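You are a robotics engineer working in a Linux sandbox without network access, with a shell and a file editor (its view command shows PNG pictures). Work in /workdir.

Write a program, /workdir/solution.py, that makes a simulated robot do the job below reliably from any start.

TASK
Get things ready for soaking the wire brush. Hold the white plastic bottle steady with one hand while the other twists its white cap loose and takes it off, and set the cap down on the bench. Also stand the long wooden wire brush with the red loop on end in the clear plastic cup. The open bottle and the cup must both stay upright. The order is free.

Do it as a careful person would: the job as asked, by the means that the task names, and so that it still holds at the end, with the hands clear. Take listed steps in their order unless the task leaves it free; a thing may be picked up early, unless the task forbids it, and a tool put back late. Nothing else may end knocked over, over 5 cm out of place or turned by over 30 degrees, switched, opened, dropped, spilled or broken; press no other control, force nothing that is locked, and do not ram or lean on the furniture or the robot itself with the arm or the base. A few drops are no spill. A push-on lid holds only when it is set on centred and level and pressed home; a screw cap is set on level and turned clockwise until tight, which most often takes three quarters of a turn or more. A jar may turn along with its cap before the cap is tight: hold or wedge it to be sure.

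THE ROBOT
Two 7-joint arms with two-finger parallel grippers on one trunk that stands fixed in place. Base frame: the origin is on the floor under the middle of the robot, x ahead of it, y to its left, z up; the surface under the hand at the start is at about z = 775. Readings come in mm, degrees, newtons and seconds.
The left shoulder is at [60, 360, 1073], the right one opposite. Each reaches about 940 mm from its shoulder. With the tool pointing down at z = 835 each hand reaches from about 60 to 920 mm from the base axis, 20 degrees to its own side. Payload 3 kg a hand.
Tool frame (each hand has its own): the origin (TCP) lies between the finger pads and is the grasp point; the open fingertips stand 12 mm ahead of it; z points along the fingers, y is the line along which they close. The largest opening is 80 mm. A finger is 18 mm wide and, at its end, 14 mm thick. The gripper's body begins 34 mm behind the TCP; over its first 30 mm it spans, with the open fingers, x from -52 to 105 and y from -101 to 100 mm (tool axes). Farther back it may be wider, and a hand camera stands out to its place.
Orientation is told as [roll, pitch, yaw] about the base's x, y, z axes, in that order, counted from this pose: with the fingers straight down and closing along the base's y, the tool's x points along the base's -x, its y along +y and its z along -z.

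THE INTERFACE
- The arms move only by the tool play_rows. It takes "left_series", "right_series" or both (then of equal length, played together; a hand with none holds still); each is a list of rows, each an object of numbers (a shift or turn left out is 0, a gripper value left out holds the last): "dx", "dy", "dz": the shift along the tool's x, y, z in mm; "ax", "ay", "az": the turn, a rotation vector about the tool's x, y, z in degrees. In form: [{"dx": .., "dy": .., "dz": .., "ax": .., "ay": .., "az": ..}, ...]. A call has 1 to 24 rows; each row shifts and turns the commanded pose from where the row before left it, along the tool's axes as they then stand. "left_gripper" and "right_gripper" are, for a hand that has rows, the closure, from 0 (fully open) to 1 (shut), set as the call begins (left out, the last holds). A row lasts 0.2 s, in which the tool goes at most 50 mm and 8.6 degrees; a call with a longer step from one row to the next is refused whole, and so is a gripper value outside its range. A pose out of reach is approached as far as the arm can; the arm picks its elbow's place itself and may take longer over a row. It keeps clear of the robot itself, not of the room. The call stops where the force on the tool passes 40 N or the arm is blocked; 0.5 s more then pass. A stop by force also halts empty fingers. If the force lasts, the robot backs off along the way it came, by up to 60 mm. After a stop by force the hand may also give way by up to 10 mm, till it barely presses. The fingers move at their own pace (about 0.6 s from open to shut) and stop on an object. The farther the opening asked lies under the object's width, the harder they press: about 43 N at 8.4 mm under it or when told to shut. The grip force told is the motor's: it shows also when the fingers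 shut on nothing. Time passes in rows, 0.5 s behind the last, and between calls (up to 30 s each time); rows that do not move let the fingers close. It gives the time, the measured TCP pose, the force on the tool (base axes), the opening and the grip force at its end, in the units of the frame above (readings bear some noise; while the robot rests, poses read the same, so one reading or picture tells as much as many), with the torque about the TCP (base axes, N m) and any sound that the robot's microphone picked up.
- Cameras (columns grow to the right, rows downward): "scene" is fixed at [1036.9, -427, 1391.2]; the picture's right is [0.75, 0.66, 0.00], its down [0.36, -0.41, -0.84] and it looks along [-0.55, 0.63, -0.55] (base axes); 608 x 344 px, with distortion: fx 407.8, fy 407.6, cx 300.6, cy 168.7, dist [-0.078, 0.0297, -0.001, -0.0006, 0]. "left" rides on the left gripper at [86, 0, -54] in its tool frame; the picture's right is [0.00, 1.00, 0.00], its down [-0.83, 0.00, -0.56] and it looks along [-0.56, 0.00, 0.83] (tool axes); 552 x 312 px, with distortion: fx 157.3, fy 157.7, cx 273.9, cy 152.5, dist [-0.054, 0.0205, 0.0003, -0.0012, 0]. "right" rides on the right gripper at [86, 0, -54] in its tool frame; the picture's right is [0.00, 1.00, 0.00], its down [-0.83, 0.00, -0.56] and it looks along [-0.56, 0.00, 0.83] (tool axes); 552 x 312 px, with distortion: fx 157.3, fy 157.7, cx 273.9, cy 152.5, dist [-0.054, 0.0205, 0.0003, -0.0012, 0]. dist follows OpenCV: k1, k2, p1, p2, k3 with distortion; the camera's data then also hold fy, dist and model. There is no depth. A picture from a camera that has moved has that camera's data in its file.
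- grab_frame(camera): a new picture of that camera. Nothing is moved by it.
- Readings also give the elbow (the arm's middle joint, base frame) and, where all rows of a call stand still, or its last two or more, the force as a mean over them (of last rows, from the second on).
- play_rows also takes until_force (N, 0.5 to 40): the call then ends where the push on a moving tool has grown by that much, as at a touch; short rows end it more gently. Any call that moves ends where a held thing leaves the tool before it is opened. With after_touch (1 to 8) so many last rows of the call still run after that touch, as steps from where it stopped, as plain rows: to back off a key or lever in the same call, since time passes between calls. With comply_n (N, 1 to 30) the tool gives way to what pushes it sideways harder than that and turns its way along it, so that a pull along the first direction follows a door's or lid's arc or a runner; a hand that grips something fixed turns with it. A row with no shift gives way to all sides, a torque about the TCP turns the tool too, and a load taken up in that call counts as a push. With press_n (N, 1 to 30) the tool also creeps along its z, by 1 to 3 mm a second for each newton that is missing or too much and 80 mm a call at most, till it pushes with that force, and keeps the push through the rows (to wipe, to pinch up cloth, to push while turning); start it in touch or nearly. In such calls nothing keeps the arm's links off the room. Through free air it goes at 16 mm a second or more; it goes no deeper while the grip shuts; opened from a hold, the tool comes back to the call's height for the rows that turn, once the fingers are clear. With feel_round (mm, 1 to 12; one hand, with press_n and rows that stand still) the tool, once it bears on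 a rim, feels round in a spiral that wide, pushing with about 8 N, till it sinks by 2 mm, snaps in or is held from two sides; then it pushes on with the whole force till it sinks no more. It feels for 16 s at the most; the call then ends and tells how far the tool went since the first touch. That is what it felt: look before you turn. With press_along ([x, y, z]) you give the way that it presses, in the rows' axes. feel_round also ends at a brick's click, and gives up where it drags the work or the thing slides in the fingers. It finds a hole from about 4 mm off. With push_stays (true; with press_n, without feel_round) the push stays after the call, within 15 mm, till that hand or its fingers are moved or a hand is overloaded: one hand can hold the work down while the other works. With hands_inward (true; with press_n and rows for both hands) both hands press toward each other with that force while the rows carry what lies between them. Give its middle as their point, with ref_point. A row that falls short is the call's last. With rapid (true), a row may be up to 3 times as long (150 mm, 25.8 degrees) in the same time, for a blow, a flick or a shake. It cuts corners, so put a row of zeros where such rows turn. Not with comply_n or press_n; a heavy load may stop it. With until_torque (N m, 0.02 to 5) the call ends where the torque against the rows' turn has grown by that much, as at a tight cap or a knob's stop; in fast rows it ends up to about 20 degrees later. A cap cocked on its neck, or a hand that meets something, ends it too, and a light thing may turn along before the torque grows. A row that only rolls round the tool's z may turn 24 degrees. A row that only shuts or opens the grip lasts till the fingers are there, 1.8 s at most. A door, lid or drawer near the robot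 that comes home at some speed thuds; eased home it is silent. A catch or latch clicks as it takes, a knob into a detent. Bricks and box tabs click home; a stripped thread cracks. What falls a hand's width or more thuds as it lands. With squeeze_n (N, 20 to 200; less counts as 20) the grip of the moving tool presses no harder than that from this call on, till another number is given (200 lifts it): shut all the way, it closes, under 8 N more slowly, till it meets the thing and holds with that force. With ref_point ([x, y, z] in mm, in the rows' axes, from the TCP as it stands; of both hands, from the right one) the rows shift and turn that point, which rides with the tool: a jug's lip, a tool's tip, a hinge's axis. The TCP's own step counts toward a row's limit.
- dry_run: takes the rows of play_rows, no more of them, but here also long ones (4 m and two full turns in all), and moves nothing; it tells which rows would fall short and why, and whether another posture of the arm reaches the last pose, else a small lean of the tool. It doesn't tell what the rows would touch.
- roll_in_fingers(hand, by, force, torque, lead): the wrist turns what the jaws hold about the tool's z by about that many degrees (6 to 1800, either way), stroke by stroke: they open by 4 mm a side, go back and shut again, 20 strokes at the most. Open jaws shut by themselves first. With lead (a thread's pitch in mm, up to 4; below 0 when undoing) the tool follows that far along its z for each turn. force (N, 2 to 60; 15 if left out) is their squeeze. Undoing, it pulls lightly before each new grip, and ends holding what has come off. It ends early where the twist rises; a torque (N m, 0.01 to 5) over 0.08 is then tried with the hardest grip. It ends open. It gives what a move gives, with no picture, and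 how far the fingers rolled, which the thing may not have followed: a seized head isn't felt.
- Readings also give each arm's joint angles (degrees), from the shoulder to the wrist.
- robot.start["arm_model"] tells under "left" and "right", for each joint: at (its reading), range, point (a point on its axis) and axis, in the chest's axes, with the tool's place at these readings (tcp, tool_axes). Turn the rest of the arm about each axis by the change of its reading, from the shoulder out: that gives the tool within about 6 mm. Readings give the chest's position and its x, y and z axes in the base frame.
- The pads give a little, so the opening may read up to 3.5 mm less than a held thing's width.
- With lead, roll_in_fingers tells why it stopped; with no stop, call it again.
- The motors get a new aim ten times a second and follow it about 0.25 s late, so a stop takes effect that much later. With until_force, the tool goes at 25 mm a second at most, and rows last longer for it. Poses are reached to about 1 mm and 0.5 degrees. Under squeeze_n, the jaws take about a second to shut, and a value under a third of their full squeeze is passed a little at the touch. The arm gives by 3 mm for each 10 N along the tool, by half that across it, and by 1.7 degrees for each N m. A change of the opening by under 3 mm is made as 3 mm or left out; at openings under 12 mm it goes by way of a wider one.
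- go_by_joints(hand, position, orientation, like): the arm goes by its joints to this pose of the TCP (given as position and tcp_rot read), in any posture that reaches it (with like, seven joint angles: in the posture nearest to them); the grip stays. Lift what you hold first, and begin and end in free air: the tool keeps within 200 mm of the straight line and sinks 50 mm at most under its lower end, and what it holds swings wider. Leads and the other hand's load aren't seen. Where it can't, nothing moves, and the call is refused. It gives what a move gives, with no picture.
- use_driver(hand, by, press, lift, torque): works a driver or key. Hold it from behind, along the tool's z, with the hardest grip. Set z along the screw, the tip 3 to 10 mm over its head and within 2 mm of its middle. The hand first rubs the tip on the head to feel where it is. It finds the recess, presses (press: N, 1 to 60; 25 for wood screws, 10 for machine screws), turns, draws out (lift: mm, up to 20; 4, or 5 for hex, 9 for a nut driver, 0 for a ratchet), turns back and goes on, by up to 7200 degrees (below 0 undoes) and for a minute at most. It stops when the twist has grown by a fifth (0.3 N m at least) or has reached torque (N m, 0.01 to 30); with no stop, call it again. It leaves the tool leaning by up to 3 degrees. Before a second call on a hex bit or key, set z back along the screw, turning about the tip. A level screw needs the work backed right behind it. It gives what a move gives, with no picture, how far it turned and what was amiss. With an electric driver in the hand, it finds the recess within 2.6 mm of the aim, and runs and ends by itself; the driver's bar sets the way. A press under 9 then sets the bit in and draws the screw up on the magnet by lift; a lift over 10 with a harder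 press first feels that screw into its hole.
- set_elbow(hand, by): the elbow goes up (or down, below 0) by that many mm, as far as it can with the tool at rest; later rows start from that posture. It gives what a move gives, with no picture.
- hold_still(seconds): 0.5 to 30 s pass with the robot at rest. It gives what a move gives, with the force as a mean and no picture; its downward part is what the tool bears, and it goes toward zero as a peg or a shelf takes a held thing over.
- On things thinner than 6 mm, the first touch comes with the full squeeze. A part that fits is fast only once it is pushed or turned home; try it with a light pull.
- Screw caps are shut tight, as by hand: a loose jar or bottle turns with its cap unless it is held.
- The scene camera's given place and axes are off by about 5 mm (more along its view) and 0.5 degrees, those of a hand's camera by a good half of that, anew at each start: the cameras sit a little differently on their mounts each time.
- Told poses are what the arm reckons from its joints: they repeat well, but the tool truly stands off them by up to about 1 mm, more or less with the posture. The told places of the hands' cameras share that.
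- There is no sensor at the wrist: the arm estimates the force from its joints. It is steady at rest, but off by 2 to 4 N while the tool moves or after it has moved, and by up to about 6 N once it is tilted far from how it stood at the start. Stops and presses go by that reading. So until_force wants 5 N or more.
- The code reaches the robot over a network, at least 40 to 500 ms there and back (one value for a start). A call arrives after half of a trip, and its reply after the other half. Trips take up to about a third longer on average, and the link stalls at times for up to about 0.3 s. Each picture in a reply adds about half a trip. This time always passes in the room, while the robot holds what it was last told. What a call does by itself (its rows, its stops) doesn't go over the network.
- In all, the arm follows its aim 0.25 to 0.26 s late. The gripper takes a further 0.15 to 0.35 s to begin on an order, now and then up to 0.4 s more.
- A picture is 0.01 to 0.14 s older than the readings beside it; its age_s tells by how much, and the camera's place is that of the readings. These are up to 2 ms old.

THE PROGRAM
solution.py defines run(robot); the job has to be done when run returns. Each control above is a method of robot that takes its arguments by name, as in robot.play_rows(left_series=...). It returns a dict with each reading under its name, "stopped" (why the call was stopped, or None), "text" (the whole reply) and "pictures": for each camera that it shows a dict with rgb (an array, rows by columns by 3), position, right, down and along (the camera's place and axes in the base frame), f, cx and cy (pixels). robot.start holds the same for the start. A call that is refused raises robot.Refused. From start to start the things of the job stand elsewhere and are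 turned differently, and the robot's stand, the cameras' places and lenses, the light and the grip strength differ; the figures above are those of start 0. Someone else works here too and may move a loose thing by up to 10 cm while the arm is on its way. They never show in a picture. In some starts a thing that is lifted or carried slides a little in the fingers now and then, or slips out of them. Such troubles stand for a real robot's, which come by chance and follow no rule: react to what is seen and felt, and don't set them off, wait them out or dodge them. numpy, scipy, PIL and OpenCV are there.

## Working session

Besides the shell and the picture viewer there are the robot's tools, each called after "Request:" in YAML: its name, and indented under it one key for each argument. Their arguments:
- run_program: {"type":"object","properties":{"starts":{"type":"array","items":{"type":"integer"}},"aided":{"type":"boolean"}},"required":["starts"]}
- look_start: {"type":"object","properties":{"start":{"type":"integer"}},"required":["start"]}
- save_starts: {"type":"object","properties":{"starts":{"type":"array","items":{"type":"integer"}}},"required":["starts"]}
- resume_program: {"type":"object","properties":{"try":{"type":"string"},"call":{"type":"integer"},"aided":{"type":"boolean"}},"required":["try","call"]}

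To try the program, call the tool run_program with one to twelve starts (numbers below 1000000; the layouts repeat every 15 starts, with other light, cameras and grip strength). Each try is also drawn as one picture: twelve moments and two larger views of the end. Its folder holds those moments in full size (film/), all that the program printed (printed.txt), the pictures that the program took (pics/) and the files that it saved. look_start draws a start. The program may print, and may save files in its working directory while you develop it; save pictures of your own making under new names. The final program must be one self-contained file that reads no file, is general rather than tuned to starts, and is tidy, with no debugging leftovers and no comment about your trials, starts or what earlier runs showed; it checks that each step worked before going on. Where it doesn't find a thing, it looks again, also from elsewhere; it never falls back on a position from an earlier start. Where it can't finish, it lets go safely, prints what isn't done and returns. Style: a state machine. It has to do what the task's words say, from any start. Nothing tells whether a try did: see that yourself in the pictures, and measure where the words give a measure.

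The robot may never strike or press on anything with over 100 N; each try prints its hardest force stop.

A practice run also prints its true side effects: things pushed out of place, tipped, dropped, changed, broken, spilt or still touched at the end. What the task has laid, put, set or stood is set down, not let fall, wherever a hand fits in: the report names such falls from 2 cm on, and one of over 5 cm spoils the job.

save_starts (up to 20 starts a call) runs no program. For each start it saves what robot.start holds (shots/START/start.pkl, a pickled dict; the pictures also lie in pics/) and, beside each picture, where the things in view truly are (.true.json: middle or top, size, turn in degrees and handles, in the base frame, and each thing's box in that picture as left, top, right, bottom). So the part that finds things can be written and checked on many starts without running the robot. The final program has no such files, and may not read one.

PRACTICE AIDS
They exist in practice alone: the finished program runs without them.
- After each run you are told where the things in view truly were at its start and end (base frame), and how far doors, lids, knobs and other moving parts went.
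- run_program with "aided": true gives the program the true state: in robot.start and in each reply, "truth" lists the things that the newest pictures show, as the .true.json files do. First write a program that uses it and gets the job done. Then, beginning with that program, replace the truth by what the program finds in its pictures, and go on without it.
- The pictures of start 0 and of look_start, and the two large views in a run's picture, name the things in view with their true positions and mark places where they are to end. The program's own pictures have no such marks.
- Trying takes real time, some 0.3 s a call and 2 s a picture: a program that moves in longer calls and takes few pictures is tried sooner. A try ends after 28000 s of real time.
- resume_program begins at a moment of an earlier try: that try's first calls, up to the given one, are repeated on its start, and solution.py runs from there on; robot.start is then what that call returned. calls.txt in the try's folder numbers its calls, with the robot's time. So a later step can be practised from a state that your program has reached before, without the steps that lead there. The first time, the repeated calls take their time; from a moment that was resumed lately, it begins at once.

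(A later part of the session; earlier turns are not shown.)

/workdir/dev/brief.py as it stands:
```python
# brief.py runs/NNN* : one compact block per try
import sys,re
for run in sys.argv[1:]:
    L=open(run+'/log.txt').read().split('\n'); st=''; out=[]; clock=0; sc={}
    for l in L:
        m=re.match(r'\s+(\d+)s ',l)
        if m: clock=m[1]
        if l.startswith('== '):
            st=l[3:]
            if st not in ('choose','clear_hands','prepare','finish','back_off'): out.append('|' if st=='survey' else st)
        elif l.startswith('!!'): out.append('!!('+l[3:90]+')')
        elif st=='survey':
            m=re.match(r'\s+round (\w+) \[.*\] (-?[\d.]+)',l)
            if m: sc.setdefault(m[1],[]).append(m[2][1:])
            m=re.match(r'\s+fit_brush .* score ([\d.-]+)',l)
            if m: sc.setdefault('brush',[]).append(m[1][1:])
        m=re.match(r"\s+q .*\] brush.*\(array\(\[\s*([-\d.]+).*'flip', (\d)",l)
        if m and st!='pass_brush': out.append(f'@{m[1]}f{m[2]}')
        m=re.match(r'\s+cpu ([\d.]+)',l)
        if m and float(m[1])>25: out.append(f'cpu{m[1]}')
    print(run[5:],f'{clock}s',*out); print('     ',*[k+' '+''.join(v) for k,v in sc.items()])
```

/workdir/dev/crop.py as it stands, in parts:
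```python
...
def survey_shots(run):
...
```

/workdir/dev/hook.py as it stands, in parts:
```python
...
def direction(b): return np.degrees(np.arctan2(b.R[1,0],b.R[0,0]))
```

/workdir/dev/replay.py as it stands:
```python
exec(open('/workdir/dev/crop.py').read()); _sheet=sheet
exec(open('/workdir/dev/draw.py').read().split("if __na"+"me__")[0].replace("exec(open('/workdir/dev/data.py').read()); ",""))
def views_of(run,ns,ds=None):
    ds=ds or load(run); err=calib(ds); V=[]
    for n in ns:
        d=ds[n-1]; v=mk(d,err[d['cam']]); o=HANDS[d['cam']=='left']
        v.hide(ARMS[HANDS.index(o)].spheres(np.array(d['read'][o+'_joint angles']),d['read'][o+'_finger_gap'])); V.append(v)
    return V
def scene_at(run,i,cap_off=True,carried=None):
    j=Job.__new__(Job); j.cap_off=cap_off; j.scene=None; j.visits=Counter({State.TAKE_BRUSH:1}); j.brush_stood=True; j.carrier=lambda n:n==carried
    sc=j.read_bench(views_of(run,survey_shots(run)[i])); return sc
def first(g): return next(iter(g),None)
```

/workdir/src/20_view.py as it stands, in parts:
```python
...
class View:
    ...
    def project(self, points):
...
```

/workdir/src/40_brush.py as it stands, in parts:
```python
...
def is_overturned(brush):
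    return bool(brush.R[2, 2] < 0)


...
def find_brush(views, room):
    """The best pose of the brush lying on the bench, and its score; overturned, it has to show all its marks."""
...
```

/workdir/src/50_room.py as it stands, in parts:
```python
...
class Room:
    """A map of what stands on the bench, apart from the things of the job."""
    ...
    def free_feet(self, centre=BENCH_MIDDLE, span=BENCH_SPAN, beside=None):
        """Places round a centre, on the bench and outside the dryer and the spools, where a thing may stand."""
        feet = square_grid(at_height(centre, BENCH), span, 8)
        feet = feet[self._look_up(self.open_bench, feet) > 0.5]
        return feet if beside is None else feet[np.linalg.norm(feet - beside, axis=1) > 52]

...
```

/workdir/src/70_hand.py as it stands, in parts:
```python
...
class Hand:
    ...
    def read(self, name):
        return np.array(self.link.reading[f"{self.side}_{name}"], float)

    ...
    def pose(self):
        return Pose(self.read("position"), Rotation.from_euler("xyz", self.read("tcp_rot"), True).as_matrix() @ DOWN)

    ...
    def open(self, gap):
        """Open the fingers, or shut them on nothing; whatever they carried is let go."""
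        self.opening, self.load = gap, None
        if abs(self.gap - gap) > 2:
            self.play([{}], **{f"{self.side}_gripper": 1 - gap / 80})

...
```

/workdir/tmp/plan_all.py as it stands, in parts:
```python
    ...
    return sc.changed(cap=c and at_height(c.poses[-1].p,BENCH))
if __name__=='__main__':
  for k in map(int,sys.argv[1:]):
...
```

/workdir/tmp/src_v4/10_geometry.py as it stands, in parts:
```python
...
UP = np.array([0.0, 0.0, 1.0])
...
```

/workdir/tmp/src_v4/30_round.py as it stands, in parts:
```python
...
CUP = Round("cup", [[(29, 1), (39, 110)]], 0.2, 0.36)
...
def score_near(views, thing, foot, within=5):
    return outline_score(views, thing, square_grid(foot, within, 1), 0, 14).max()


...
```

```bash
cd /workdir; python dev/brief.py runs/042_start21[013] runs/042_start220 | cut -c1-900; for s in 220 213; do echo $s; grep -E "^==|^!!|^scene|fit_brush|cpu" runs/042_start$s/log.txt | tail -22 | cut -c1-200; done; cat tmp/bad1.out
```

```text
042_start210 766s | hold_bottle unscrew release_bottle set_cap_down | take_brush @14.f0 pass_brush stand_brush | push_brush !!(the brush isn't seen where it was) | cpu31.1 push_brush !!(the brush isn't seen where it was) | cpu28.3 push_brush !!(the brush isn't seen where it was) | cpu27.7 push_brush !!(the brush isn't seen where it was) |
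      bottle .58.57.55.56.56.56.57 cup .73.73.66.65.66.65.66 brush .30.15.13.24.25.25.03.04.02.30.16.14.26.25.24.04.05.02.16.13.12.27.23.24.20.09.08.16.13.12.26.25.23.20.08.08.16.13.08.27.24.24.20.08.08.16.13.07.26.24.23.20.08.08.16.14.12.27.26.23.26.08.08 cap .86.85.85.85.85.86
042_start211 2776s | hold_bottle unscrew release_bottle set_cap_down | push_brush | drag_brush | take_brush @-67.7f0 !!(the left hand was stopped in row 8 (left hand): the held thing left the tool; the comma) | take_brush !!(the brush isn't seen where it was) | take_brush !!(the brush isn't seen where it was) | take_brush !!(the brush isn't seen where it was) | take_brush !!(the brush isn't seen where it was) | take_brush !!(the brush isn't seen where it was) | take_brush !!(the brush isn't seen where it was) | push_brush | push_brush | push_brush | push_brush | push_brush | push_brush | drag_brush @-67.7f0 | drag_brush @-67.7f0 | drag_brush @-67.7f0 | drag_brush @-67.7f0 | drag_brush @-67.7f0 | drag_brush @-67.7f0 | take_cap set_cap_down | take_cap set_cap_down | take_cap set_cap_down | take_cap set_cap_down | take_cap set_cap_down | take_cap set_cap_down | take_cap |
      bottle .48.48.46.44.45.48.48.47.47.47.48.48.48.49.47.48.47.47.47.47.47.47.46.47.46.47.47.48.47.51 cup .69.69.69.71.70.71.71.70.71.70.71.72.72.71.70.69.73.73.72.72.73.72.73.72.73.71.72.72.72.74 brush .29.10.09.25.18.19.04.04.02.31.09.11.27.18.20.04.04.02.29.10.09.21.17.21.04.05.03.39.13.12.26.26.19.05.04.03.18.13.07.18.14.15.04.05.06.17.12.07.14.17.15.04.04.06.17.13.07.18.14.16.04.05.06.17.13.07.14.18.16.04.04.06.18.13.08.17.15.16.04.04.06.17.12.07.18.14.16.04.04.07.17.12.07.14.17.17.04.05.06.19.12.07.18.18.14.05.04.04.21.13.11.20.21.19.05.03.05.25.14.12.25.25.21.05.04.04.38.13.12.24.24.21.05.04.02.39.12.12.23.26.24.04.05.02.44.14.14.30.22.28.05.09.10.43.14.12.30.27.21.05.09.05.43.15.13.29.26.21.05.08.08.45.15.13.29.27.22.05.09.08.44.14.13.30.27.21.09.09.05.44.14.13.28.27.22.08.05.08.44.15.13.28.27.22.05.08.07.44.15.13.26.27.22.04.08.07.43.15.13.26.26.22.08.04.07.43.15.13.27.27.21.0
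042_start213 446s | hold_bottle unscrew release_bottle set_cap_down | take_brush @-67.6f0 !!(the right hand was stopped in row 5 (right hand): the held thing left the tool; the com) | take_brush @-68.4f0 stand_brush !!(the right hand was stopped in row 16 (right hand): the held thing left the tool; the co) | cpu49.9
      bottle .53.51.50.52.53.54 cup .69.69.69.68.64.67 brush .24.10.11.20.20.21.11.11.08.22.09.06.19.18.21.11.12.08.24.10.07.20.23.18.12.08.04.06.07.04.30.17.14.05.04.02.06.05.03.25.14.14.03.02.01.06.04.05.25.14.13.02.02.01 cap .74.75.74.76.77
042_start220 368s | cpu28.7 hold_bottle unscrew release_bottle set_cap_down | cpu34.9
      bottle .44.44.45.40.41.43 cup .24.24.20.25.22.19 brush .26.09.08.21.18.18.21.07.07.18.16.13.22.08.08.17.16.14.26.09.09.21.18.19.21.07.07.18.16.16.22.07.07.17.16.15 cap .79.83.81
220
    fit_brush [747.2  13.8 775. ] score 0.09 centre [747.2  13.8 786. ] truth None turn [0.  0.  3.9] tipshift [ 4.5 -4.1  0. ]
    fit_brush [738.9   8.4 793. ] score 0.21 centre [740.8   7.2 782.2] truth None turn [ 0.   0.  -0.1] tipshift [-1.1  0.6  0. ]
    fit_brush [772.    4.5 793. ] score 0.18 centre [774.3   4.4 782.2] truth None turn [ 0.   0.1 -0.4] tipshift [ 0.3 -1.5  0. ]
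    fit_brush [784.2 -89.9 793. ] score 0.19 centre [782.6 -91.4 782.2] truth None turn [ 0.  -0.4  1.8] tipshift [-3.1 -4.7  0. ]
    fit_brush [749.8   5.3 775. ] score 0.21 centre [749.8   5.3 786. ] truth None turn [ 0.   0.  -0.2] tipshift [ 1.2 -0.8  0. ]
    fit_brush [743.5  12.6 775. ] score 0.07 centre [743.5  12.6 786. ] truth None turn [ 0.   0.  -1.7] tipshift [-2.5 -0.2  0. ]
    fit_brush [747.2  13.9 775. ] score 0.07 centre [747.2  13.9 786. ] truth None turn [0.  0.  3.4] tipshift [ 3.8 -3.3  0. ]
    fit_brush [739.3   8.4 793. ] score 0.18 centre [741.3   7.2 782.2] truth None turn [ 0.   0.1 -0.3] tipshift [-1.1  0.8  0. ]
    fit_brush [771.9   4.6 793. ] score 0.16 centre [774.2   4.4 782.2] truth None turn [ 0.   0.1 -0.3] tipshift [-2.6 -1.5  0. ]
    fit_brush [783.  -90.7 793. ] score 0.16 centre [781.3 -92.2 782.2] truth None turn [ 0.   0.4 -2. ] tipshift [3.1 4.8 0. ]
    fit_brush [750.1   5.3 775. ] score 0.22 centre [750.1   5.3 786. ] truth None turn [ 0.   0.  -0.3] tipshift [ 1.6 -0.8  0. ]
    fit_brush [743.6  12.7 775. ] score 0.07 centre [743.6  12.7 786. ] truth None turn [ 0.   0.  -1.9] tipshift [-2.8 -0.1  0. ]
    fit_brush [747.4  13.9 775. ] score 0.07 centre [747.4  13.9 786. ] truth None turn [0.  0.  2.2] tipshift [ 2.4 -1.8  0. ]
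    fit_brush [739.    8.7 793. ] score 0.17 centre [740.9   7.5 782.2] truth None turn [ 0.   0.  -0.1] tipshift [-1.1  0.9  0. ]
    fit_brush [772.1   4.6 793. ] score 0.16 centre [774.4   4.4 782.2] truth None turn [ 0.   0.  -0.2] tipshift [-2.3 -1.5  0. ]
    fit_brush [783.2 -90.4 793. ] score 0.15 centre [781.5 -92.  782.2] truth None turn [ 0.  -0.5  2.6] tipshift [-5.2 -6.3  0. ]
   cpu 34.9
scene [603.   -7.8 775. ] None [477.8  -2.2 775. ] (array([750.1,   5.3, 775. ]), 90) None
== choose
   cpu 0.0
== finish
   cpu 0.0
213
    fit_brush [1113.9  361.1  775. ] score 0.03 centre [1113.9  361.1  786. ] truth None turn [ 0.   0.  -6.7] tipshift [-13.2   1.4   0. ]
    fit_brush [802.5  24.3 793. ] score 0.25 centre [801.8  22.1 782.2] truth None turn [ 0.   0.3 -1.3] tipshift [0.8 2.9 0. ]
    fit_brush [900.5 173.4 793. ] score 0.14 centre [900.5 171.1 782.2] truth None turn [ 0.  -0.   0.2] tipshift [ 9.5 -2.4  0. ]
    fit_brush [917.4 166.3 793. ] score 0.14 centre [917.6 164.  782.2] truth None turn [ 0.   0.3 -1.6] tipshift [-3.7 -0.7  0. ]
    fit_brush [704.8 -65.5 883.9] score 0.03 centre [696.6 -58.3 882.8] truth None turn [  1.5  -1.2 -12.1] tipshift [19.5 24.6  2.9]
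    fit_brush [698.3 -70.2 864.7] score 0.02 centre [693.4 -60.6 862.5] truth None turn [-35.8 -10.4  -3.8] tipshift [  6.6  30.2 -16.2]
    fit_brush [690.7 -70.8 876.1] score 0.01 centre [698.  -78.6 878.9] truth None turn [-30.1  -2.1   1.8] tipshift [ 6.7 -5.9  6.3]
    fit_brush [774.8 -13.3 775. ] score 0.06 centre [774.8 -13.3 786. ] truth None turn [ 0.   0.  -2.2] tipshift [-3.9 -3.4  0. ]
    fit_brush [758.9  43.5 775. ] score 0.04 centre [758.9  43.5 786. ] truth None turn [ 0.   0.  -2.3] tipshift [2.3 3.9 0. ]
    fit_brush [724.6  92.5 775. ] score 0.05 centre [724.6  92.5 786. ] truth None turn [ 0.   0.  -4.6] tipshift [11.9  7.9  0. ]
    fit_brush [802.5  23.9 793. ] score 0.25 centre [801.8  21.7 782.2] truth None turn [ 0.   0.3 -1.4] tipshift [0.8 2.7 0. ]
    fit_brush [881.5 187.8 793. ] score 0.14 centre [881.1 185.6 782.2] truth None turn [ 0.  -2.   9.2] tipshift [-10.3  -4.7   0. ]
    fit_brush [746.6   5.1 793. ] score 0.13 centre [747.1   7.3 782.2] truth None turn [ 0.   0.7 -3.5] tipshift [-0.4 -8.2  0. ]
    fit_brush [716.5 -84.4 887.4] score 0.02 centre [727.1 -81.7 887.3] truth None turn [ 5.1 -8.9  7.2] tipshift [19.4 21.8  5.5]
    fit_brush [696.6 -68.9 870.1] score 0.02 centre [690.7 -59.8 868.7] truth None turn [-12.6 -11.9  -8. ] tipshift [  3.6  35.  -10.4]
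    fit_brush [708.7 -86.5 873.8] score 0.01 centre [718.9 -83.7 870.8] truth None turn [-24.9  -9.6   0.6] tipshift [23.9  6.  -7.1]
   cpu 49.9
scene [637.5  72.5 775. ] [687.  -96.5 775. ] [558.5 -22.  775. ] None None
== choose
   cpu 0.0
== finish
   cpu 0.0
brush 89 14 BAD 278s
brush 39 9 BAD 58s
brush 58 13 OK  37s move_cup33[30] drag take@30 pass stand
brush 63 3 BAD 126s
brush 78 3 OK  326s move_cup100[175] move33[140] drag return_cup0 take@-68 stand
drop 19 4 OK  13s push[12] return0 take@-69 stand
cup 0 0 OK  3s hold cap take@3 pass stand
real 108 3 BAD 49s
```

```bash
cd /workdir && cat src/40_brush.py src/20_view.py
```

```text
# ---------------------------------------------------------------- finding the brush

# The brush's own frame: x runs from its middle to the bristle end, z is up as it lies face up.
BRUSH_TIP = np.array([104.0, -5.0, 7.0])
STICK_END = np.array([104.0, 1.0, 7.0])
KNOT = np.array([-24.6, 12.1, 15.0])
LABEL = np.array([4.0, 3.4, 13.0])
BRISTLES = np.array([72.0, -13.5, 7.0])
LOOP = CubicSpline(np.arange(11), [
    (-30.7, 8.8, 15.8), (-45.9, 2.8, 15.8), (-62, 1.5, 15.3), (-74.8, 1.3, 14.2), (-83.3, 1.3, 13.8),
    (-90.2, -2.6, 11.8), (-91, -11.2, 7.5), (-80, -16.6, 4.5), (-64.1, -15.4, 7.3), (-49, -7.9, 14),
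    (-29.8, 6.3, 14.9)])
BRUSH_SHAPE = np.vstack([box_points((-104, -6, 1), (104, 8, 13), 16), box_points((45, -21, 1), (95, -6, 13), 25),
                         LOOP(np.arange(11)), KNOT + ring(6, 3, 4)])
OVERTURNED = Pose(np.array([0.0, 1.5, 18.0]), turn("x", 168))  # how it rests on its knot and its bristles


def brush_marks():
    """The marks on the brush's face and on its back: a colour cue, with points that show it (weight over 0) or not."""
    t = np.linspace(0, 10, 41)
    cord, aside = LOOP(t), np.cross(LOOP(t, 1), UP)
    aside *= 6 / np.linalg.norm(aside, axis=1, keepdims=True)
    red = np.vstack([cord, KNOT + ring(3.5, 0, 8)])
    bare = np.vstack([cord + aside, cord - aside, KNOT + ring(10, 0, 12)])
    bare = bare[cKDTree(red[:, :2]).query(bare[:, :2])[0] > 5.5]
    not_red = np.vstack([bare, red[np.abs(red[:, 1] - 1) < 3] * [1, 1, 0]])

    def patch(middle, half, margin):
        inside = np.array(list(itertools.product(np.linspace(-1, 1, 5), (-1, 0, 1), [0])))
        rim = inside[np.abs(inside).max(1) == 1]
        return middle + inside * half, middle + rim * half + margin * np.trunc(rim)

    def mark(cue, share, inside, outside):
        weights = np.r_[np.full(len(inside), 1 / len(inside)), np.full(len(outside), -0.7 / len(outside))]
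        return cue, np.vstack([inside, outside]), share * weights

    face = [mark("red", 0.65, red, bare), mark("yellow", 0.35, *patch(LABEL, (7, 3.5, 0), 4.7))]
    back = [mark("red", 0.4, red[red[:, 1] < -10], not_red[not_red[:, 0] < -45]),
            mark("red", 0.3, red[red[:, 1] > 10], not_red[not_red[:, 0] > -45]),
            mark("brass", 0.3, *patch(BRISTLES, (20, 3.5, 0), 8))]
    return face, back


BRUSH_MARKS = brush_marks()


def is_overturned(brush):
    return bool(brush.R[2, 2] < 0)


def brush_scores(views, poses, softness):
    """How well the views show the loop, the label and the bristles of a brush at each of these poses."""
    found, seen = np.zeros((2, len(poses.p)))
    for view, (from_behind, marks) in itertools.product(views, enumerate(BRUSH_MARKS)):
        these = (((view.origin - poses.p) * poses.R[:, :, 2]).sum(1) < 0) == from_behind
        detail = view.detail(poses.R[0] @ KNOT + poses.p[0])
        for cue, points, weights in marks if these.any() else ():
            uv = view.project(points @ poses.R[these].transpose(0, 2, 1) + poses.p[these, None])
            picture = blur(getattr(view, cue) * view.open, max(softness * detail, 0.4))
            found[these] += detail ** 2 * sample(picture, uv) @ weights
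            seen[these] += detail ** 2 * (0.1 + sample(view.open, uv)) @ np.maximum(weights, 0)
    return found / seen


def fit_brush(views, guess, pivot, scatter, axes):
    """The brush pose near a guess that the views bear out best, and its score.

    scatter is how far it may be off, as shifts along and turns about these axes through its point pivot.
    """
    random = np.random.default_rng(0)
    scatter = np.array(scatter, float)
    mean, shape = np.zeros(6), np.eye(6)
    for softness in (3, 3, 2, 2, 1.5, 1, 0.5, 0.5, 0, 0, 0, 0):
        tries = mean + np.vstack([np.zeros(6), random.normal(size=(900, 6))]) @ shape.T
        R = Rotation.from_rotvec(tries[:, 3:] * scatter[3:] @ axes.T, degrees=True).as_matrix() @ guess.R
        p = place(guess, pivot) + tries[:, :3] * scatter[:3] @ axes.T - R @ pivot
        scores = brush_scores(views, Pose(p, R), softness)
        order = np.argsort(0.004 * scores.max() * (tries ** 2).sum(1) - scores)[:50]
        mean = tries[order].mean(0)
        shape = np.linalg.cholesky(0.7 * np.cov(tries[order].T) + 0.3 * shape @ shape.T)
    return Pose(p[order[0]], R[order[0]]), scores[order[0]]


def fit_lying_brush(views, guess, shift, swing):
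    return fit_brush(views, guess, KNOT, (shift, shift, 0, 0, 0, swing), np.eye(3))


def faintest_mark(views, brush, marks):
    return min(mean_cue(views, cue, place(brush, points)) @ weights / weights[weights > 0].sum()
               for cue, points, weights in marks)


def find_brush(views, room):
    """The best pose of the brush lying on the bench, and its score; overturned, it has to show all its marks."""
    step, yaws, fits = 3.0, np.arange(0, 360, 5), []
    for lie, marks in zip((IDENTITY, OVERTURNED), BRUSH_MARKS):
        pivot = place(lie, [-40, 0, 12])
        cells = square_grid(BENCH_MIDDLE + pivot[2] * UP, BENCH_SPAN + 60, step)
        size = int(round(np.sqrt(len(cells))))
        scores = np.zeros((len(yaws), size, size), np.float32)
        for cue, points, weights in marks:
            plan = blur(mean_cue(views, cue, cells).reshape(size, size), 0.7)
            for i, yaw in enumerate(yaws):
                spots = np.round((place(lie, points) - pivot) @ turn("z", yaw).T / step).astype(int)
                middle = np.abs(spots).max()
                pattern = np.zeros((2 * middle + 1,) * 2, np.float32)
                np.add.at(pattern, (middle + spots[:, 0], middle + spots[:, 1]), weights)
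                scores[i] += cv2.filter2D(plan, -1, pattern, borderType=cv2.BORDER_CONSTANT)
        best_yaw = yaws[scores.argmax(0).ravel()]
        lying_low = np.all([room.top(cells + along * heading(best_yaw)) < BENCH + 50 for along in (-40, 40, 110)], 0)
        for i in peaks(cells, scores.max(0).ravel() * lying_low, 3, 30):
            R = turn("z", best_yaw[i])
            brush, score = fit_lying_brush(views, compose(Pose(cells[i] - R @ pivot, R), lie), 4, 5)
            fits.append((brush, faintest_mark(views, brush, marks) if is_overturned(brush) else score))
    return max(fits, key=lambda fit: fit[1])


def find_brush_in(views, cup):
    """The best pose of the brush standing on its bristle end in the cup, against the rim, and its score."""
    angles = np.array(list(itertools.product(range(0, 360, 10), (9, 13, 17, 21, 25), range(0, 360, 30))))
    lean_to, lean, spin = angles.T
    R = turn("z", lean_to) @ turn("y", 90 + lean) @ turn("x", spin)
    tips = cup + 3 * UP + (30 - 107 * np.tan(np.radians(lean)))[:, None] * heading(lean_to)
    p = tips - R @ STICK_END
    best = peaks(R @ KNOT + p, brush_scores(views, Pose(p, R), 4), 3, 15)
    fits = (fit_brush(views, Pose(p[i], R[i]), KNOT, (3, 3, 3, 12, 3, 3), R[i]) for i in best)
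    return max(fits, key=lambda fit: fit[1])
# ---------------------------------------------------------------- pictures

def blur(image, sigma):
    return cv2.GaussianBlur(image, (0, 0), sigma)


def ramp(value, low, high):
    return np.clip((value - low) / (high - low), 0, 1).astype(np.float32)


def sample(image, uv):
    """Bilinear values of an image at any array of pixel places."""
    flat = np.asarray(uv, np.float32).reshape(-1, 2)
    count = len(flat)
    flat = np.pad(flat, ((0, -count % 1024), (0, 0))).reshape(-1, 1024, 2)
    values = cv2.remap(image, flat, None, cv2.INTER_LINEAR, borderMode=cv2.BORDER_CONSTANT)
    return values.reshape(-1, *image.shape[2:])[:count].reshape(uv.shape[:-1] + image.shape[2:])


def convex_mask(shape, corners):
    """A mask of the convex hull of these (column, row) places."""
    mask = np.zeros(shape, np.uint8)
    if len(corners):
        hull = cv2.convexHull(np.round(np.clip(corners, -1e4, 1e4) * 8).astype(np.int32))
        cv2.fillConvexPoly(mask, hull, 1, shift=3)
    return mask > 0


class View:
    """A hand camera's picture, its place and the colour cues drawn from it."""

    def __init__(self, picture, tool, gap, mount_error):
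        self.tool, self.gap = tool, gap
        self.origin = picture["position"] + tool.R @ mount_error
        self.axes = Rotation.from_matrix([picture[k] for k in ("right", "down", "along")]).as_matrix()
        self.focal = np.array([picture["f"], picture.get("fy", picture["f"])])
        self.centre = np.array([picture["cx"], picture["cy"]])
        self.dist = np.array(picture.get("dist", np.zeros(5)), float)
        self.log_rgb = np.log(blur(np.asarray(picture["rgb"], np.float32), 0.6) + 12)
        self.light = self.log_rgb.mean(2)
        self.open = np.ones(self.light.shape, np.float32)
        self._mask_hand()
        self.open[:2] = self.open[-2:] = self.open[:, :2] = self.open[:, -2:] = 0
        self._read_colours()

    def _mask_hand(self):
        half = self.gap / 2
        parts = [((-20, -95, -60), (21, 95, -33))]
        for s in (1, -1):
            parts += [((-10, s * half, -7), (10, s * (half + 15), 13)),
                      ((-11, s * (half + 8), -34), (11, s * (half + 28), -5))]
        for a, b in parts:
            uv = self.project(place(self.tool, box_points(np.minimum(a, b), np.maximum(a, b), 12)))
            self.open[convex_mask(self.open.shape, uv)] = 0

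    def hide(self, spheres):
        """Leave out what these spheres (x, y, z, radius) cover; those of no radius outline one body."""
        balls, body = spheres[spheres[:, 3] > 0], spheres[spheres[:, 3] == 0, :3]
        round_shape = np.vstack([ring(1, 0, 8), ring(0.7, 0.7, 6), ring(0.7, -0.7, 6), UP, -UP])
        for points in [ball[:3] + (ball[3] + 5) * round_shape for ball in balls] + [body]:
            ahead = (points - self.origin) @ self.axes[2] > 20
            self.open[convex_mask(self.open.shape, self.project(points[ahead]))] = 0

    def _read_colours(self):
        """Cues are judged against the wood in the same picture, which cancels the light."""
        r, g, b = self.log_rgb.transpose(2, 0, 1)
        warmth, rosy = r - b, r - g
        wood = (warmth > 0.3) & (warmth < 1.1) & (rosy > 0.15 * warmth) & (rosy < 0.55 * warmth)
        wood &= (self.open > 0) & (self.light > np.percentile(self.light, 50))
        tint = 3 * (g - 0.55 * r - 0.45 * b)
        wood_warmth, wood_light, wood_tint = 0.6, 5.1, 0.15
        if wood.sum() > 500:
            wood_warmth = np.percentile(warmth[wood], 65)
            wood_light, wood_tint = np.median(self.light[wood]), np.median(tint[wood])
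        self.warmth = warmth / wood_warmth
        self.shade = self.light - wood_light
        self.pallor = 1 - np.sqrt(self.warmth ** 2 + tint ** 2 + np.minimum(self.shade + 0.1, 0) ** 2)
        self.pallor = np.maximum(self.pallor, -0.2).astype(np.float32)
        self.white = ramp(self.pallor, 0.5, 0.75)
        self.dark = ramp(self.shade, -0.5, -0.8)
        self.red = ramp(rosy - np.maximum(0.3 * (g - b), b - g), 0.2, 0.6)
        self.yellow = ramp(g - b - 1.5 * np.abs(rosy), 0.3, 0.7)
        self.brass = ramp(tint - wood_tint, 0.03, 0.2) * ramp(self.warmth, 0.7, 1.0) * ramp(self.shade, 0.1, -0.1)
        unshaded = self.shade + 0.6 * np.maximum(self.warmth - 1, 0)  # a shadow on wood is warm as well as dark
        self.wood = ramp(self.warmth, 0.5, 0.65) * ramp(unshaded, -0.8, -0.6) * (1 - self.red) * (1 - self.yellow)

    def detail(self, points):
        """Pixels to the mm at these points."""
        return self.focal[0] / np.maximum(np.linalg.norm(points - self.origin, axis=-1), 50)

    def project(self, points):
        q = (np.asarray(points, float) - self.origin) @ self.axes.T
        x, y = (np.clip(q[..., i] / np.maximum(q[..., 2], 1.0), -4, 4) for i in (0, 1))
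        k1, k2, p1, p2, k3 = self.dist
        r2 = x * x + y * y
        gain = 1 + r2 * (k1 + r2 * (k2 + r2 * k3))
        u = x * gain + 2 * p1 * x * y + p2 * (r2 + 2 * x * x)
        v = y * gain + p1 * (r2 + 2 * y * y) + 2 * p2 * x * y
        return np.stack([u, v], -1) * self.focal + self.centre

    def covered_by(self, blocks, margin=0):
        """A mask of the pixels that show any of these blocks, with a margin of so many pixels."""
        mask = np.zeros(self.open.shape, bool)
        for block in blocks:
            mask |= convex_mask(mask.shape, self.project(block.corners()))
        return ndimage.binary_dilation(mask, iterations=margin) if margin else mask

    def read(self, cue, points):
        """A cue at these points, and whether the camera has them in its picture."""
        uv = self.project(points)
        return sample(getattr(self, cue), uv), sample(self.open, uv) > 0.99


# edges on the face of a finger that its camera sees: from and to (out from the pad's face, along the tool's z)
FINGER_EDGES = (((0, 8.3), (8, 8.3)), ((0, -6.1), (7, -6.1)), ((8.75, 7.5), (8.75, -5.5)), ((13.9, 7.5), (13.9, -5)),
                ((15.3, -6.7), (26, -22.4)), ((26.1, -23), (26.1, -31)))


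def find_mount_error(views):
    """How far a hand camera sits off its told place, from where the edges of its own fingers show."""
    def sharpness(errors):
        total = 0
        for view, s, edge in itertools.product(views, (1, -1), FINGER_EDGES):
            line = np.c_[np.full(12, 9.6), np.linspace(*edge, 12) + [view.gap / 2, 0]] * [1, s, 1]
            uv = view.project(place(view.tool, line - errors[:, None]))
            across = (uv[:, -1:] - uv[:, :1])[..., ::-1] * [1, -1]
            across /= np.linalg.norm(across, axis=-1, keepdims=True)
            total = total + np.sqrt(np.abs(sample(view.light, uv + across) - sample(view.light, uv - across))).sum(1)
        return total

    best = np.zeros(3)
    for span, count in ((10.5, 29), (1.0, 11), (0.25, 11)):
        errors = best + np.array(list(itertools.product(np.linspace(-span, span, count), repeat=3)))
        best = errors[sharpness(errors).argmax()]
    return best


def mean_cue(views, cue, points):
    """A cue at these points, averaged over the views that show them; near views count more."""
    total = weights = 0
    for view in views:
        values, seen = view.read(cue, points)
        weight = seen * view.detail(points) ** 2
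        total, weights = total + weight * values, weights + weight
    return (total / (weights + 0.01)).astype(np.float32)
```

```bash
cd /workdir && cat src/30_round.py; cat dev/shots.py dev/crop.py dev/evalb.py; grep -E "round cup|shot|^==" runs/042_start220/log.txt | tr '\n' ' ' | cut -c1-2500
```

```text
# ---------------------------------------------------------------- finding round things

# parts: convex profiles as (radius, height over the foot); contrast: its pallor against the bench;
# enough: the outline score from which it counts as found
Round = namedtuple("Round", "name parts contrast enough")
BOTTLE_BODY = [(37.5, 1), (37.5, 97), (14, 137)]
BOTTLE = Round("bottle", [BOTTLE_BODY, [(17, 145), (17, 161)]], 0.5, 0.33)
OPEN_BOTTLE = Round("bottle", [BOTTLE_BODY, [(14, 143), (14, 158)]], 0.5, 0.33)
CUP = Round("cup", [[(29, 1), (39, 110)]], 0.2, 0.36)
CAP = Round("cap", [[(17, 1), (17, 16)]], 0.5, 0.52)
CANISTER_LID = Round("canister", [[(22.5, 42), (22.5, 52)]], 0.5, 0.22)
FAINT = 0.68  # the share of that score that bears out a thing at a known place


def outline(view, feet, profile, per_leg):
    """Closed pixel outlines of a convex round body that stands on each of these feet."""
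    radius, height = np.array(profile, float).T
    away = view.origin - feet
    reach = np.hypot(away[:, :1], away[:, 1:2]) + 1e-6
    over = away[:, 2:] - height
    slope = -np.diff(radius) / np.diff(height)
    graze = np.arccos(np.clip((radius[:-1] - slope * over[:, :-1]) / reach, -1, 1))
    corners = np.hstack([np.pi * (over[:, :1] < 0), graze, np.pi * (over[:, -1:] > 0)])
    nodes = np.arange(2 * len(radius))
    steps = np.linspace(0, nodes[-1], nodes[-1] * per_leg + 1)
    blend = np.maximum(1 - np.abs(np.r_[steps[:0:-1], steps] - nodes[:, None]), 0)
    angle = np.repeat(corners, 2, 1)[:, 1:-1] @ blend * np.r_[-np.ones(len(steps) - 1), np.ones(len(steps))]
    angle += np.arctan2(away[:, 1:2], away[:, :1])
    r, z = np.repeat(radius, 2) @ blend, np.repeat(height, 2) @ blend
    return view.project(feet[:, None] + np.stack([r * np.cos(angle), r * np.sin(angle), z + 0 * angle], -1))


def outline_score(views, thing, feet, spread, per_leg):
    """How well the thing's outline parts pale from less pale, about 0 to 1, at each foot."""
    found = seen = 0
    for view in views:
        gap = np.maximum(spread * view.detail(feet + 60 * UP), 1.3)
        uv = np.concatenate([np.stack([o[:, :-1], o[:, 1:]]) for o in
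                             (outline(view, feet, part, per_leg) for part in thing.parts)], 2)
        middle, edge = uv.mean(0), uv[1] - uv[0]
        length = np.linalg.norm(edge, axis=-1) + 1e-6
        outward = edge[..., ::-1] * [-1, 1] * (gap[:, None] / length)[..., None]
        step = sample(view.pallor, middle - outward) - sample(view.pallor, middle + outward)
        weight = length / length.sum(1, keepdims=True) * (sample(view.open, middle + outward) > 0.99)
        found = found + (weight * np.tanh(step / thing.contrast)).sum(1)
        seen = seen + weight.sum(1)
    return found / (seen + 0.3)


def square_grid(centre, span, step):
    steps = np.arange(-span, span + step / 2, step)
    return centre + np.array([(x, y, 0) for x in steps for y in steps])


def refine_round(views, thing, foot):
    for span, step, spread in ((10, 2.5, 3.5), (3, 0.75, 0), (1, 0.25, 0)):
        feet = square_grid(foot, span, step)
        scores = outline_score(views, thing, feet, spread, 14)
        foot = feet[scores.argmax()]
    return foot, scores.max()


def peaks(points, scores, count, apart):
    """Indices of the best points that keep a distance from each other."""
    scores, picked = scores.copy(), []
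    while len(picked) < count and np.isfinite(scores).any():
        picked.append(scores.argmax())
        scores[np.linalg.norm(points - points[picked[-1]], axis=1) < apart] = -np.inf
    return picked


def best_round(views, thing, feet):
    """The foot point near any of these at which a round thing shows best, and its score."""
    scores = outline_score(views, thing, feet, 7, 6) if len(feet) else np.zeros(0)
    fits = (refine_round(views, thing, feet[i]) for i in peaks(feet, scores, 4, 25))
    return max(fits, key=lambda fit: fit[1], default=(None, 0))


def find_round(views, thing, feet, last_seen=None):
    """The foot point of a round thing that stands near any of these, or None; where it last was, a faint one counts."""
    foot, score = best_round(views, thing, feet)
    if score > thing.enough:
        return foot
    return last_seen if last_seen is not None and score_near(views, thing, last_seen) > FAINT * thing.enough else None


def score_near(views, thing, foot, within=5):
    return outline_score(views, thing, square_grid(foot, within, 1), 0, 14).max()


def shows_round(views, thing, foot, within=5):
    """Whether any view bears out that the thing stands at this foot."""
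    return any(score_near([view], thing, foot, within) > FAINT * thing.enough for view in views)
import sys,pickle,glob,cv2,numpy as np
# shots.py out cols scale run n...
out,cols,sc,run=sys.argv[1],int(sys.argv[2]),float(sys.argv[3]),sys.argv[4]
ims=[]
for n in sys.argv[5:]:
    f=glob.glob(f'{run}/shot_{int(n):03d}_*.pkl')[0]; d=pickle.load(open(f,'rb'))
    im=cv2.resize(np.ascontiguousarray(np.asarray(d['pic']['rgb'],np.uint8)[...,::-1]),None,fx=sc,fy=sc,interpolation=cv2.INTER_CUBIC)
    cv2.putText(im,f"{n} {d['cam']} {d['state']}",(4,14),0,0.45,(0,255,255),1); ims.append(im)
while len(ims)%cols: ims.append(np.zeros_like(ims[0]))
cv2.imwrite(out,np.vstack([np.hstack(ims[i:i+cols]) for i in range(0,len(ims),cols)]))
# crop.py out run name half scale cols n... : crops round a true thing
exec(open('/workdir/dev/data.py').read())
def crops(run,name,half,S,ns,dz=0):
    out=[]
    for n in ns:
        d=pickle.load(open(glob.glob(f'{run}/shot_{int(n):03d}_*.pkl')[0],'rb')); v=mk(d)
        c=v.project(np.array(d['truth'][name]['centre'])+dz*UP)
        im=cv2.getRectSubPix(np.ascontiguousarray(np.asarray(v.rgb,np.uint8)),(2*half,2*half),tuple(map(float,np.clip(c,0,[551,311]))))
        im=cv2.resize(im,None,fx=S,fy=S,interpolation=cv2.INTER_CUBIC); cv2.putText(im,f"{n}{d['cam'][0]}",(3,13),0,.45,(255,255,0),1); out.append(im)
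    return out
def sheet(f,ims,cols):
    ims=ims+[ims[0]*0]*(-len(ims)%cols); save(f,np.vstack([np.hstack(ims[i:i+cols]) for i in range(0,len(ims),cols)]))
def survey_shots(run):
    S=[];last=None
    for i,d in enumerate(load(run)):
        if d['state']=='survey':
            if last!='survey': S.append([])
            S[-1].append(i+1)
        last=d['state']
    return S
# evalb.py part glob... : brush scores (face up, overturned, standing) in the first and last survey of each run
exec(open('/workdir/dev/replay.py').read())
runs=sorted(r for g in sys.argv[2:] for r in glob.glob(g))
F=[]; _f=fit_lying_brush
def fit_lying_brush(*a):
    r=_f(*a); F.append((r[0],faintest_mark(a[0],r[0],BRUSH_MARKS[1])) if is_overturned(r[0]) else r); return r
for run in runs[int(sys.argv[1])::2]:
    ds=load(run); S=survey_shots(run)
    if not S or ds[0]['state']!='prepare': continue
    for ns in ([S[0],S[-1]] if len(S)>1 else S):
        V=views_of(run,ns[:6],ds); t=ds[ns[min(5,len(ns)-1)]-1]['truth']; b=np.array(t['brass brush']['centre']); cup=at_height(t['rinse cup']['centre'],BENCH)
        F.clear(); t0=time.time(); room=Room(V); find_brush(V,room); St=find_brush_in(V,cup); inn=b[2]>860
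        o=[max(F[:3],key=lambda f:f[1]),max(F[3:],key=lambda f:f[1]),St]
        print(run[5:],'IN ' if inn else 'OVR' if t['brass brush'].get('tilt',0)>90 else 'out',*[f"{s:.2f}({np.linalg.norm(place(p,[0,0,11])-b):3.0f})" for p,s in o],f"yaw {(direction(max(o[:2],key=lambda f:f[1])[0])-t['brass brush']['yaw'])%180-90:.1f}" if not inn else o[1][0].p[:2],f'{time.time()-t0:.1f}s',flush=True)
== prepare    shot 1 left    shot 2 left    shot 3 right    shot 4 right == survey    shot 5 left    shot 6 left    shot 7 left    shot 8 right    shot 9 right    shot 10 right     round cup [ 388.2 -333.8] 0.24     shot 11 left    shot 12 left    shot 13 left    shot 14 right    shot 15 right    shot 16 right     round cup [ 841.8 -113. ] 0.24     shot 17 left    shot 18 left    shot 19 left    shot 20 right    shot 21 right    shot 22 right     round cup [ 840.2 -113. ] 0.20  == choose == hold_bottle    shot 23 left    shot 24 right    shot 25 left    shot 26 right    shot 27 left    shot 28 right    shot 29 left    shot 30 right    shot 31 left    shot 32 right    shot 33 left    shot 34 right    shot 35 left    shot 36 right    shot 37 left    shot 38 right    shot 39 left    shot 40 right    shot 41 left    shot 42 right == unscrew    shot 43 left == release_bottle == choose == set_cap_down    shot 44 left    shot 45 right    shot 46 left    shot 47 right    shot 48 left    shot 49 right    shot 50 left    shot 51 right    shot 52 left    shot 53 right    shot 54 left    shot 55 right    shot 56 left == clear_hands == survey    shot 57 left    shot 58 left    shot 59 left    shot 60 right    shot 61 right    shot 62 right     round cup [ 385.8 -342. ] 0.25     shot 63 left    shot 64 left    shot 65 left    shot 66 right    shot 67 right    shot 68 right     round cup [ 845.5 -113.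 ] 0.22     shot 69 left    shot 70 left    shot 71 left    shot 72 right    shot 73 right    shot 74 right     round cup [ 841.5 -268.8] 0.19  == choose == finish 
```

```bash
cd /workdir && export OMP_NUM_THREADS=1; cat > tmp/e1.py <<'E'
exec(open('/workdir/dev/replay.py').read())
def crop_at(V,p,half,S,cue=None):
    out=[]
    for v in V:
        c=v.project(np.array(p,float)); src=np.asarray(v.rgb,np.uint8) if cue is None else np.repeat((np.clip(cue(v),0,1)*255).astype(np.uint8)[...,None],3,2)
        im=cv2.getRectSubPix(np.ascontiguousarray(src),(2*half,2*half),tuple(map(float,np.clip(c,0,[551,311]))))
        out.append(cv2.resize(im,None,fx=S,fy=S,interpolation=cv2.INTER_CUBIC))
    return out
if __name__=='__main__':
    run='runs/042_start220'; V=views_of(run,range(5,11))
    cup=np.array([837,-40,775.]); print([round(float(score_near([v],CUP,cup)),2) for v in V],score_near(V,CUP,cup))
    r=Room(V); F=r.free_feet(); print(np.linalg.norm(F-cup,axis=1).min(), [(b.pose.p,b.half,b.top) for b in r.blocks])
    _sheet('tmp/e1.png',crop_at(V,cup+55*UP,60,2)+crop_at(V,cup+55*UP,60,2,lambda v:v.pallor+.2),6)
E
python tmp/e1.py
```

```text
[-0.07, 0.06, -0.04, 0.25, 0.38, 0.31] 0.1593071492049218
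1.0 [(array([ 610.5, -339. ,    0. ]), array([129.5, 126. ]), 917), (array([ 756.5, -340. ,    0. ]), array([ 36.5, 127. ]), 841), (array([ 747., -340.,    0.]), array([27., 48.]), 895), (array([520., 215.,   0.]), array([101, 101]), 841.0), (array([720., 225.,   0.]), array([101, 101]), 841.0), (array([645., 520.,   0.]), array([101, 101]), 841.0), (array([925., 220.,   0.]), array([101, 101]), 841.0), (array([940., 420.,   0.]), array([101, 101]), 841.0), (array([ 505., -550.,    0.]), array([101, 101]), 841.0), (array([825., 565.,   0.]), array([101, 101]), 841.0)]
```

View /workdir/tmp/e1.png

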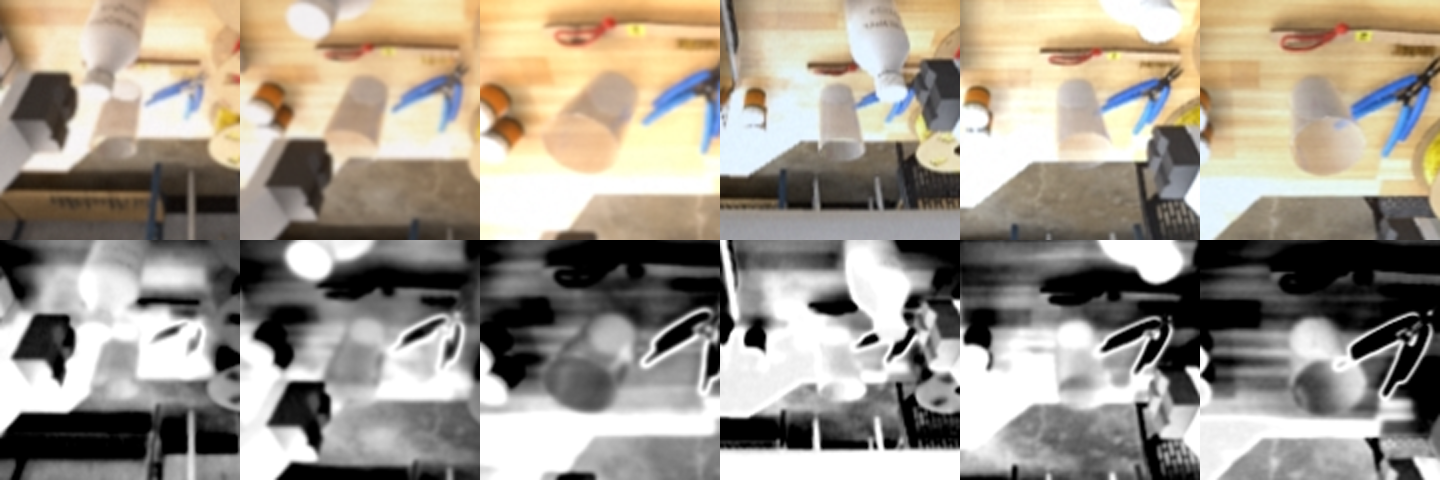

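```bash
cd /workdir && export OMP_NUM_THREADS=1; grep -E "^==|^!!|^scene" runs/042_start211/log.txt | grep -E "scene|!!|_brush" | head -40 | cut -c1-170; awk '/^== take_brush/{n++} n==2' runs/042_start211/log.txt | head -40 | grep -E "fit_brush|shot" | cut -c1-150; grep -E "^scene" runs/042_start210/log.txt; cat > tmp/e2.py <<'E'
exec(open('/workdir/tmp/e1.py').read().split("if __name__=='__ma"+"in__':\n    run=")[0])
ims=[]
for run,i,p in (('runs/042_start211',4,None),('runs/042_start213',-1,(803,25,782)),('runs/042_start210',2,None)):
    S=survey_shots(run)[i][:6]; V=views_of(run,S); b,s=find_brush(V,Room(V)); print(run,S,b.p,direction(b),is_overturned(b),s)
    ims+=crop_at(V,b.p if p is None else p,60,2)
_sheet('tmp/e2.png',ims,6)
E
python tmp/e2.py
```

```text
scene [376.5 -45.  775. ] [537.5  32.8 775. ] None (array([847.3,  10.4, 775. ]), 11) None
scene [376.5 -43.  775. ] [537.5  33.  775. ] [359.8  61.8 775. ] (array([847.6,  10.7, 775. ]), 11) None
== push_brush
scene [376.5 -42.8 775. ] [538.  33. 775.] [360.   61.8 775. ] (array([849.1,  22.1, 775. ]), -6) None
== drag_brush
scene [376.5 -42.8 775. ] [537.8  33.  775. ] [360.   61.5 775. ] (array([758.4,  52.4, 775. ]), -6) None
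== take_brush
!! the left hand was stopped in row 8 (left hand): the held thing left the tool; the commanded pose is now the measured one
scene [376.5 -43.  775. ] [537.8  33.  775. ] [359.8  61.8 775. ] (array([760.9,  69.5, 775. ]), -6) None
== take_brush
!! the brush isn't seen where it was
scene [376.5 -42.8 775. ] [537.5  33.  775. ] [360.   62.2 775. ] (array([759.8,  68.6, 775. ]), -6) None
== take_brush
!! the brush isn't seen where it was
scene [376.5 -42.8 775. ] [537.8  32.8 775. ] [360.   61.8 775. ] (array([761.1,  69.9, 775. ]), -5) None
== take_brush
!! the brush isn't seen where it was
scene [376.8 -42.8 775. ] [537.8  32.8 775. ] [359.8  62.  775. ] (array([760.9,  69.7, 775. ]), -5) None
== take_brush
!! the brush isn't seen where it was
scene [376.5 -42.8 775. ] [537.5  33.  775. ] [359.8  62.2 775. ] (array([760.8,  69.4, 775. ]), -6) None
== take_brush
!! the brush isn't seen where it was
scene [376.5 -42.8 775. ] [537.8  33.2 775. ] [360.  62. 775.] (array([760.1,  68.2, 775. ]), -7) None
== take_brush
!! the brush isn't seen where it was
scene [376.5 -42.8 775. ] [537.5  33.2 775. ] [360.   62.2 775. ] (array([760.4,  68.7, 775. ]), -6) None
== push_brush
scene [376.5 -43.  775. ] [537.5  33.2 775. ] [360.   62.5 775. ] (array([756.8,  65.2, 775. ]), 10) None
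== push_brush
scene [376.8 -42.8 775. ] [537.5  33.  775. ] [360.   61.5 775. ] (array([754.8,  60.8, 775. ]), 24) None
== push_brush
scene [376.5 -42.8 775. ] [537.8  32.8 775. ] [360.   61.8 775. ] (array([755.7,  55.2, 775. ]), 41) None
== push_brush
scene [376.5 -42.8 775. ] [538.  33. 775.] [359.8  62.  775. ] (array([771.5,  44.1, 775. ]), 52) None
== push_brush
scene [376.8 -43.  775. ] [537.5  33.  775. ] [360.2  61.8 775. ] (array([782.3,  36.1, 775. ]), 61) None
== push_brush
scene [376.8 -42.8 775. ] [537.5  33.  775. ] [360.   62.2 775. ] (array([725. ,  67.1, 775. ]), 17) None
== drag_brush
   shot 115 left
   shot 116 right
   shot 117 left
   shot 118 right
   shot 119 left
   shot 120 right
   shot 121 left
   shot 122 right
    fit_brush [756.   67.2 775. ] score 0.31 centre [756.   67.2 786. ] truth None turn [ 0.   0.  -4.5] tipshift [ -6.4 -10.3   0. ]
scene [530.5 114.2 775. ] [697.5 -49.8 775. ] None (array([800. , 104.2, 775. ]), 89) None
scene [530.5 113.8 775. ] [697.5 -50.  775. ] [498.8  -1.  775. ] (array([799.6, 104. , 775. ]), 90) None
scene [530.5 113.5 775. ] [697.5 -50.5 775. ] [498.8  -1.2 775. ] (array([713.5, 262.8, 793. ]), -159) None
scene [530.8 114.  775. ] [697.5 -50.2 775. ] [499.   -0.8 775. ] (array([714.5, 262.9, 793. ]), -159) None
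scene [530.8 113.8 775. ] [697.5 -50.5 775. ] [499.   -1.2 775. ] (array([714.3, 262.7, 793. ]), -159) None
scene [530.8 113.8 775. ] [697.8 -50.8 775. ] [499.  -1. 775.] (array([713.4, 262.4, 793. ]), -159) None
scene [530.8 114.  775. ] [697.2 -50.2 775. ] [499.  -1. 775.] None [693.4 -30.9 880.4]
runs/042_start211 [109, 110, 111, 112, 113, 114] [760.9  69.5 775. ] -5.702732248079784 False 0.1782258994989976
runs/042_start213 [88, 89, 90, 91, 92, 93] [802.8  24.  793. ] -18.90424737566684 True 0.13053506702659426
runs/042_start210 [83, 84, 85, 86, 87, 88] [713.5 262.8 793. ] -159.37986596290312 True 0.23418698925524964
```

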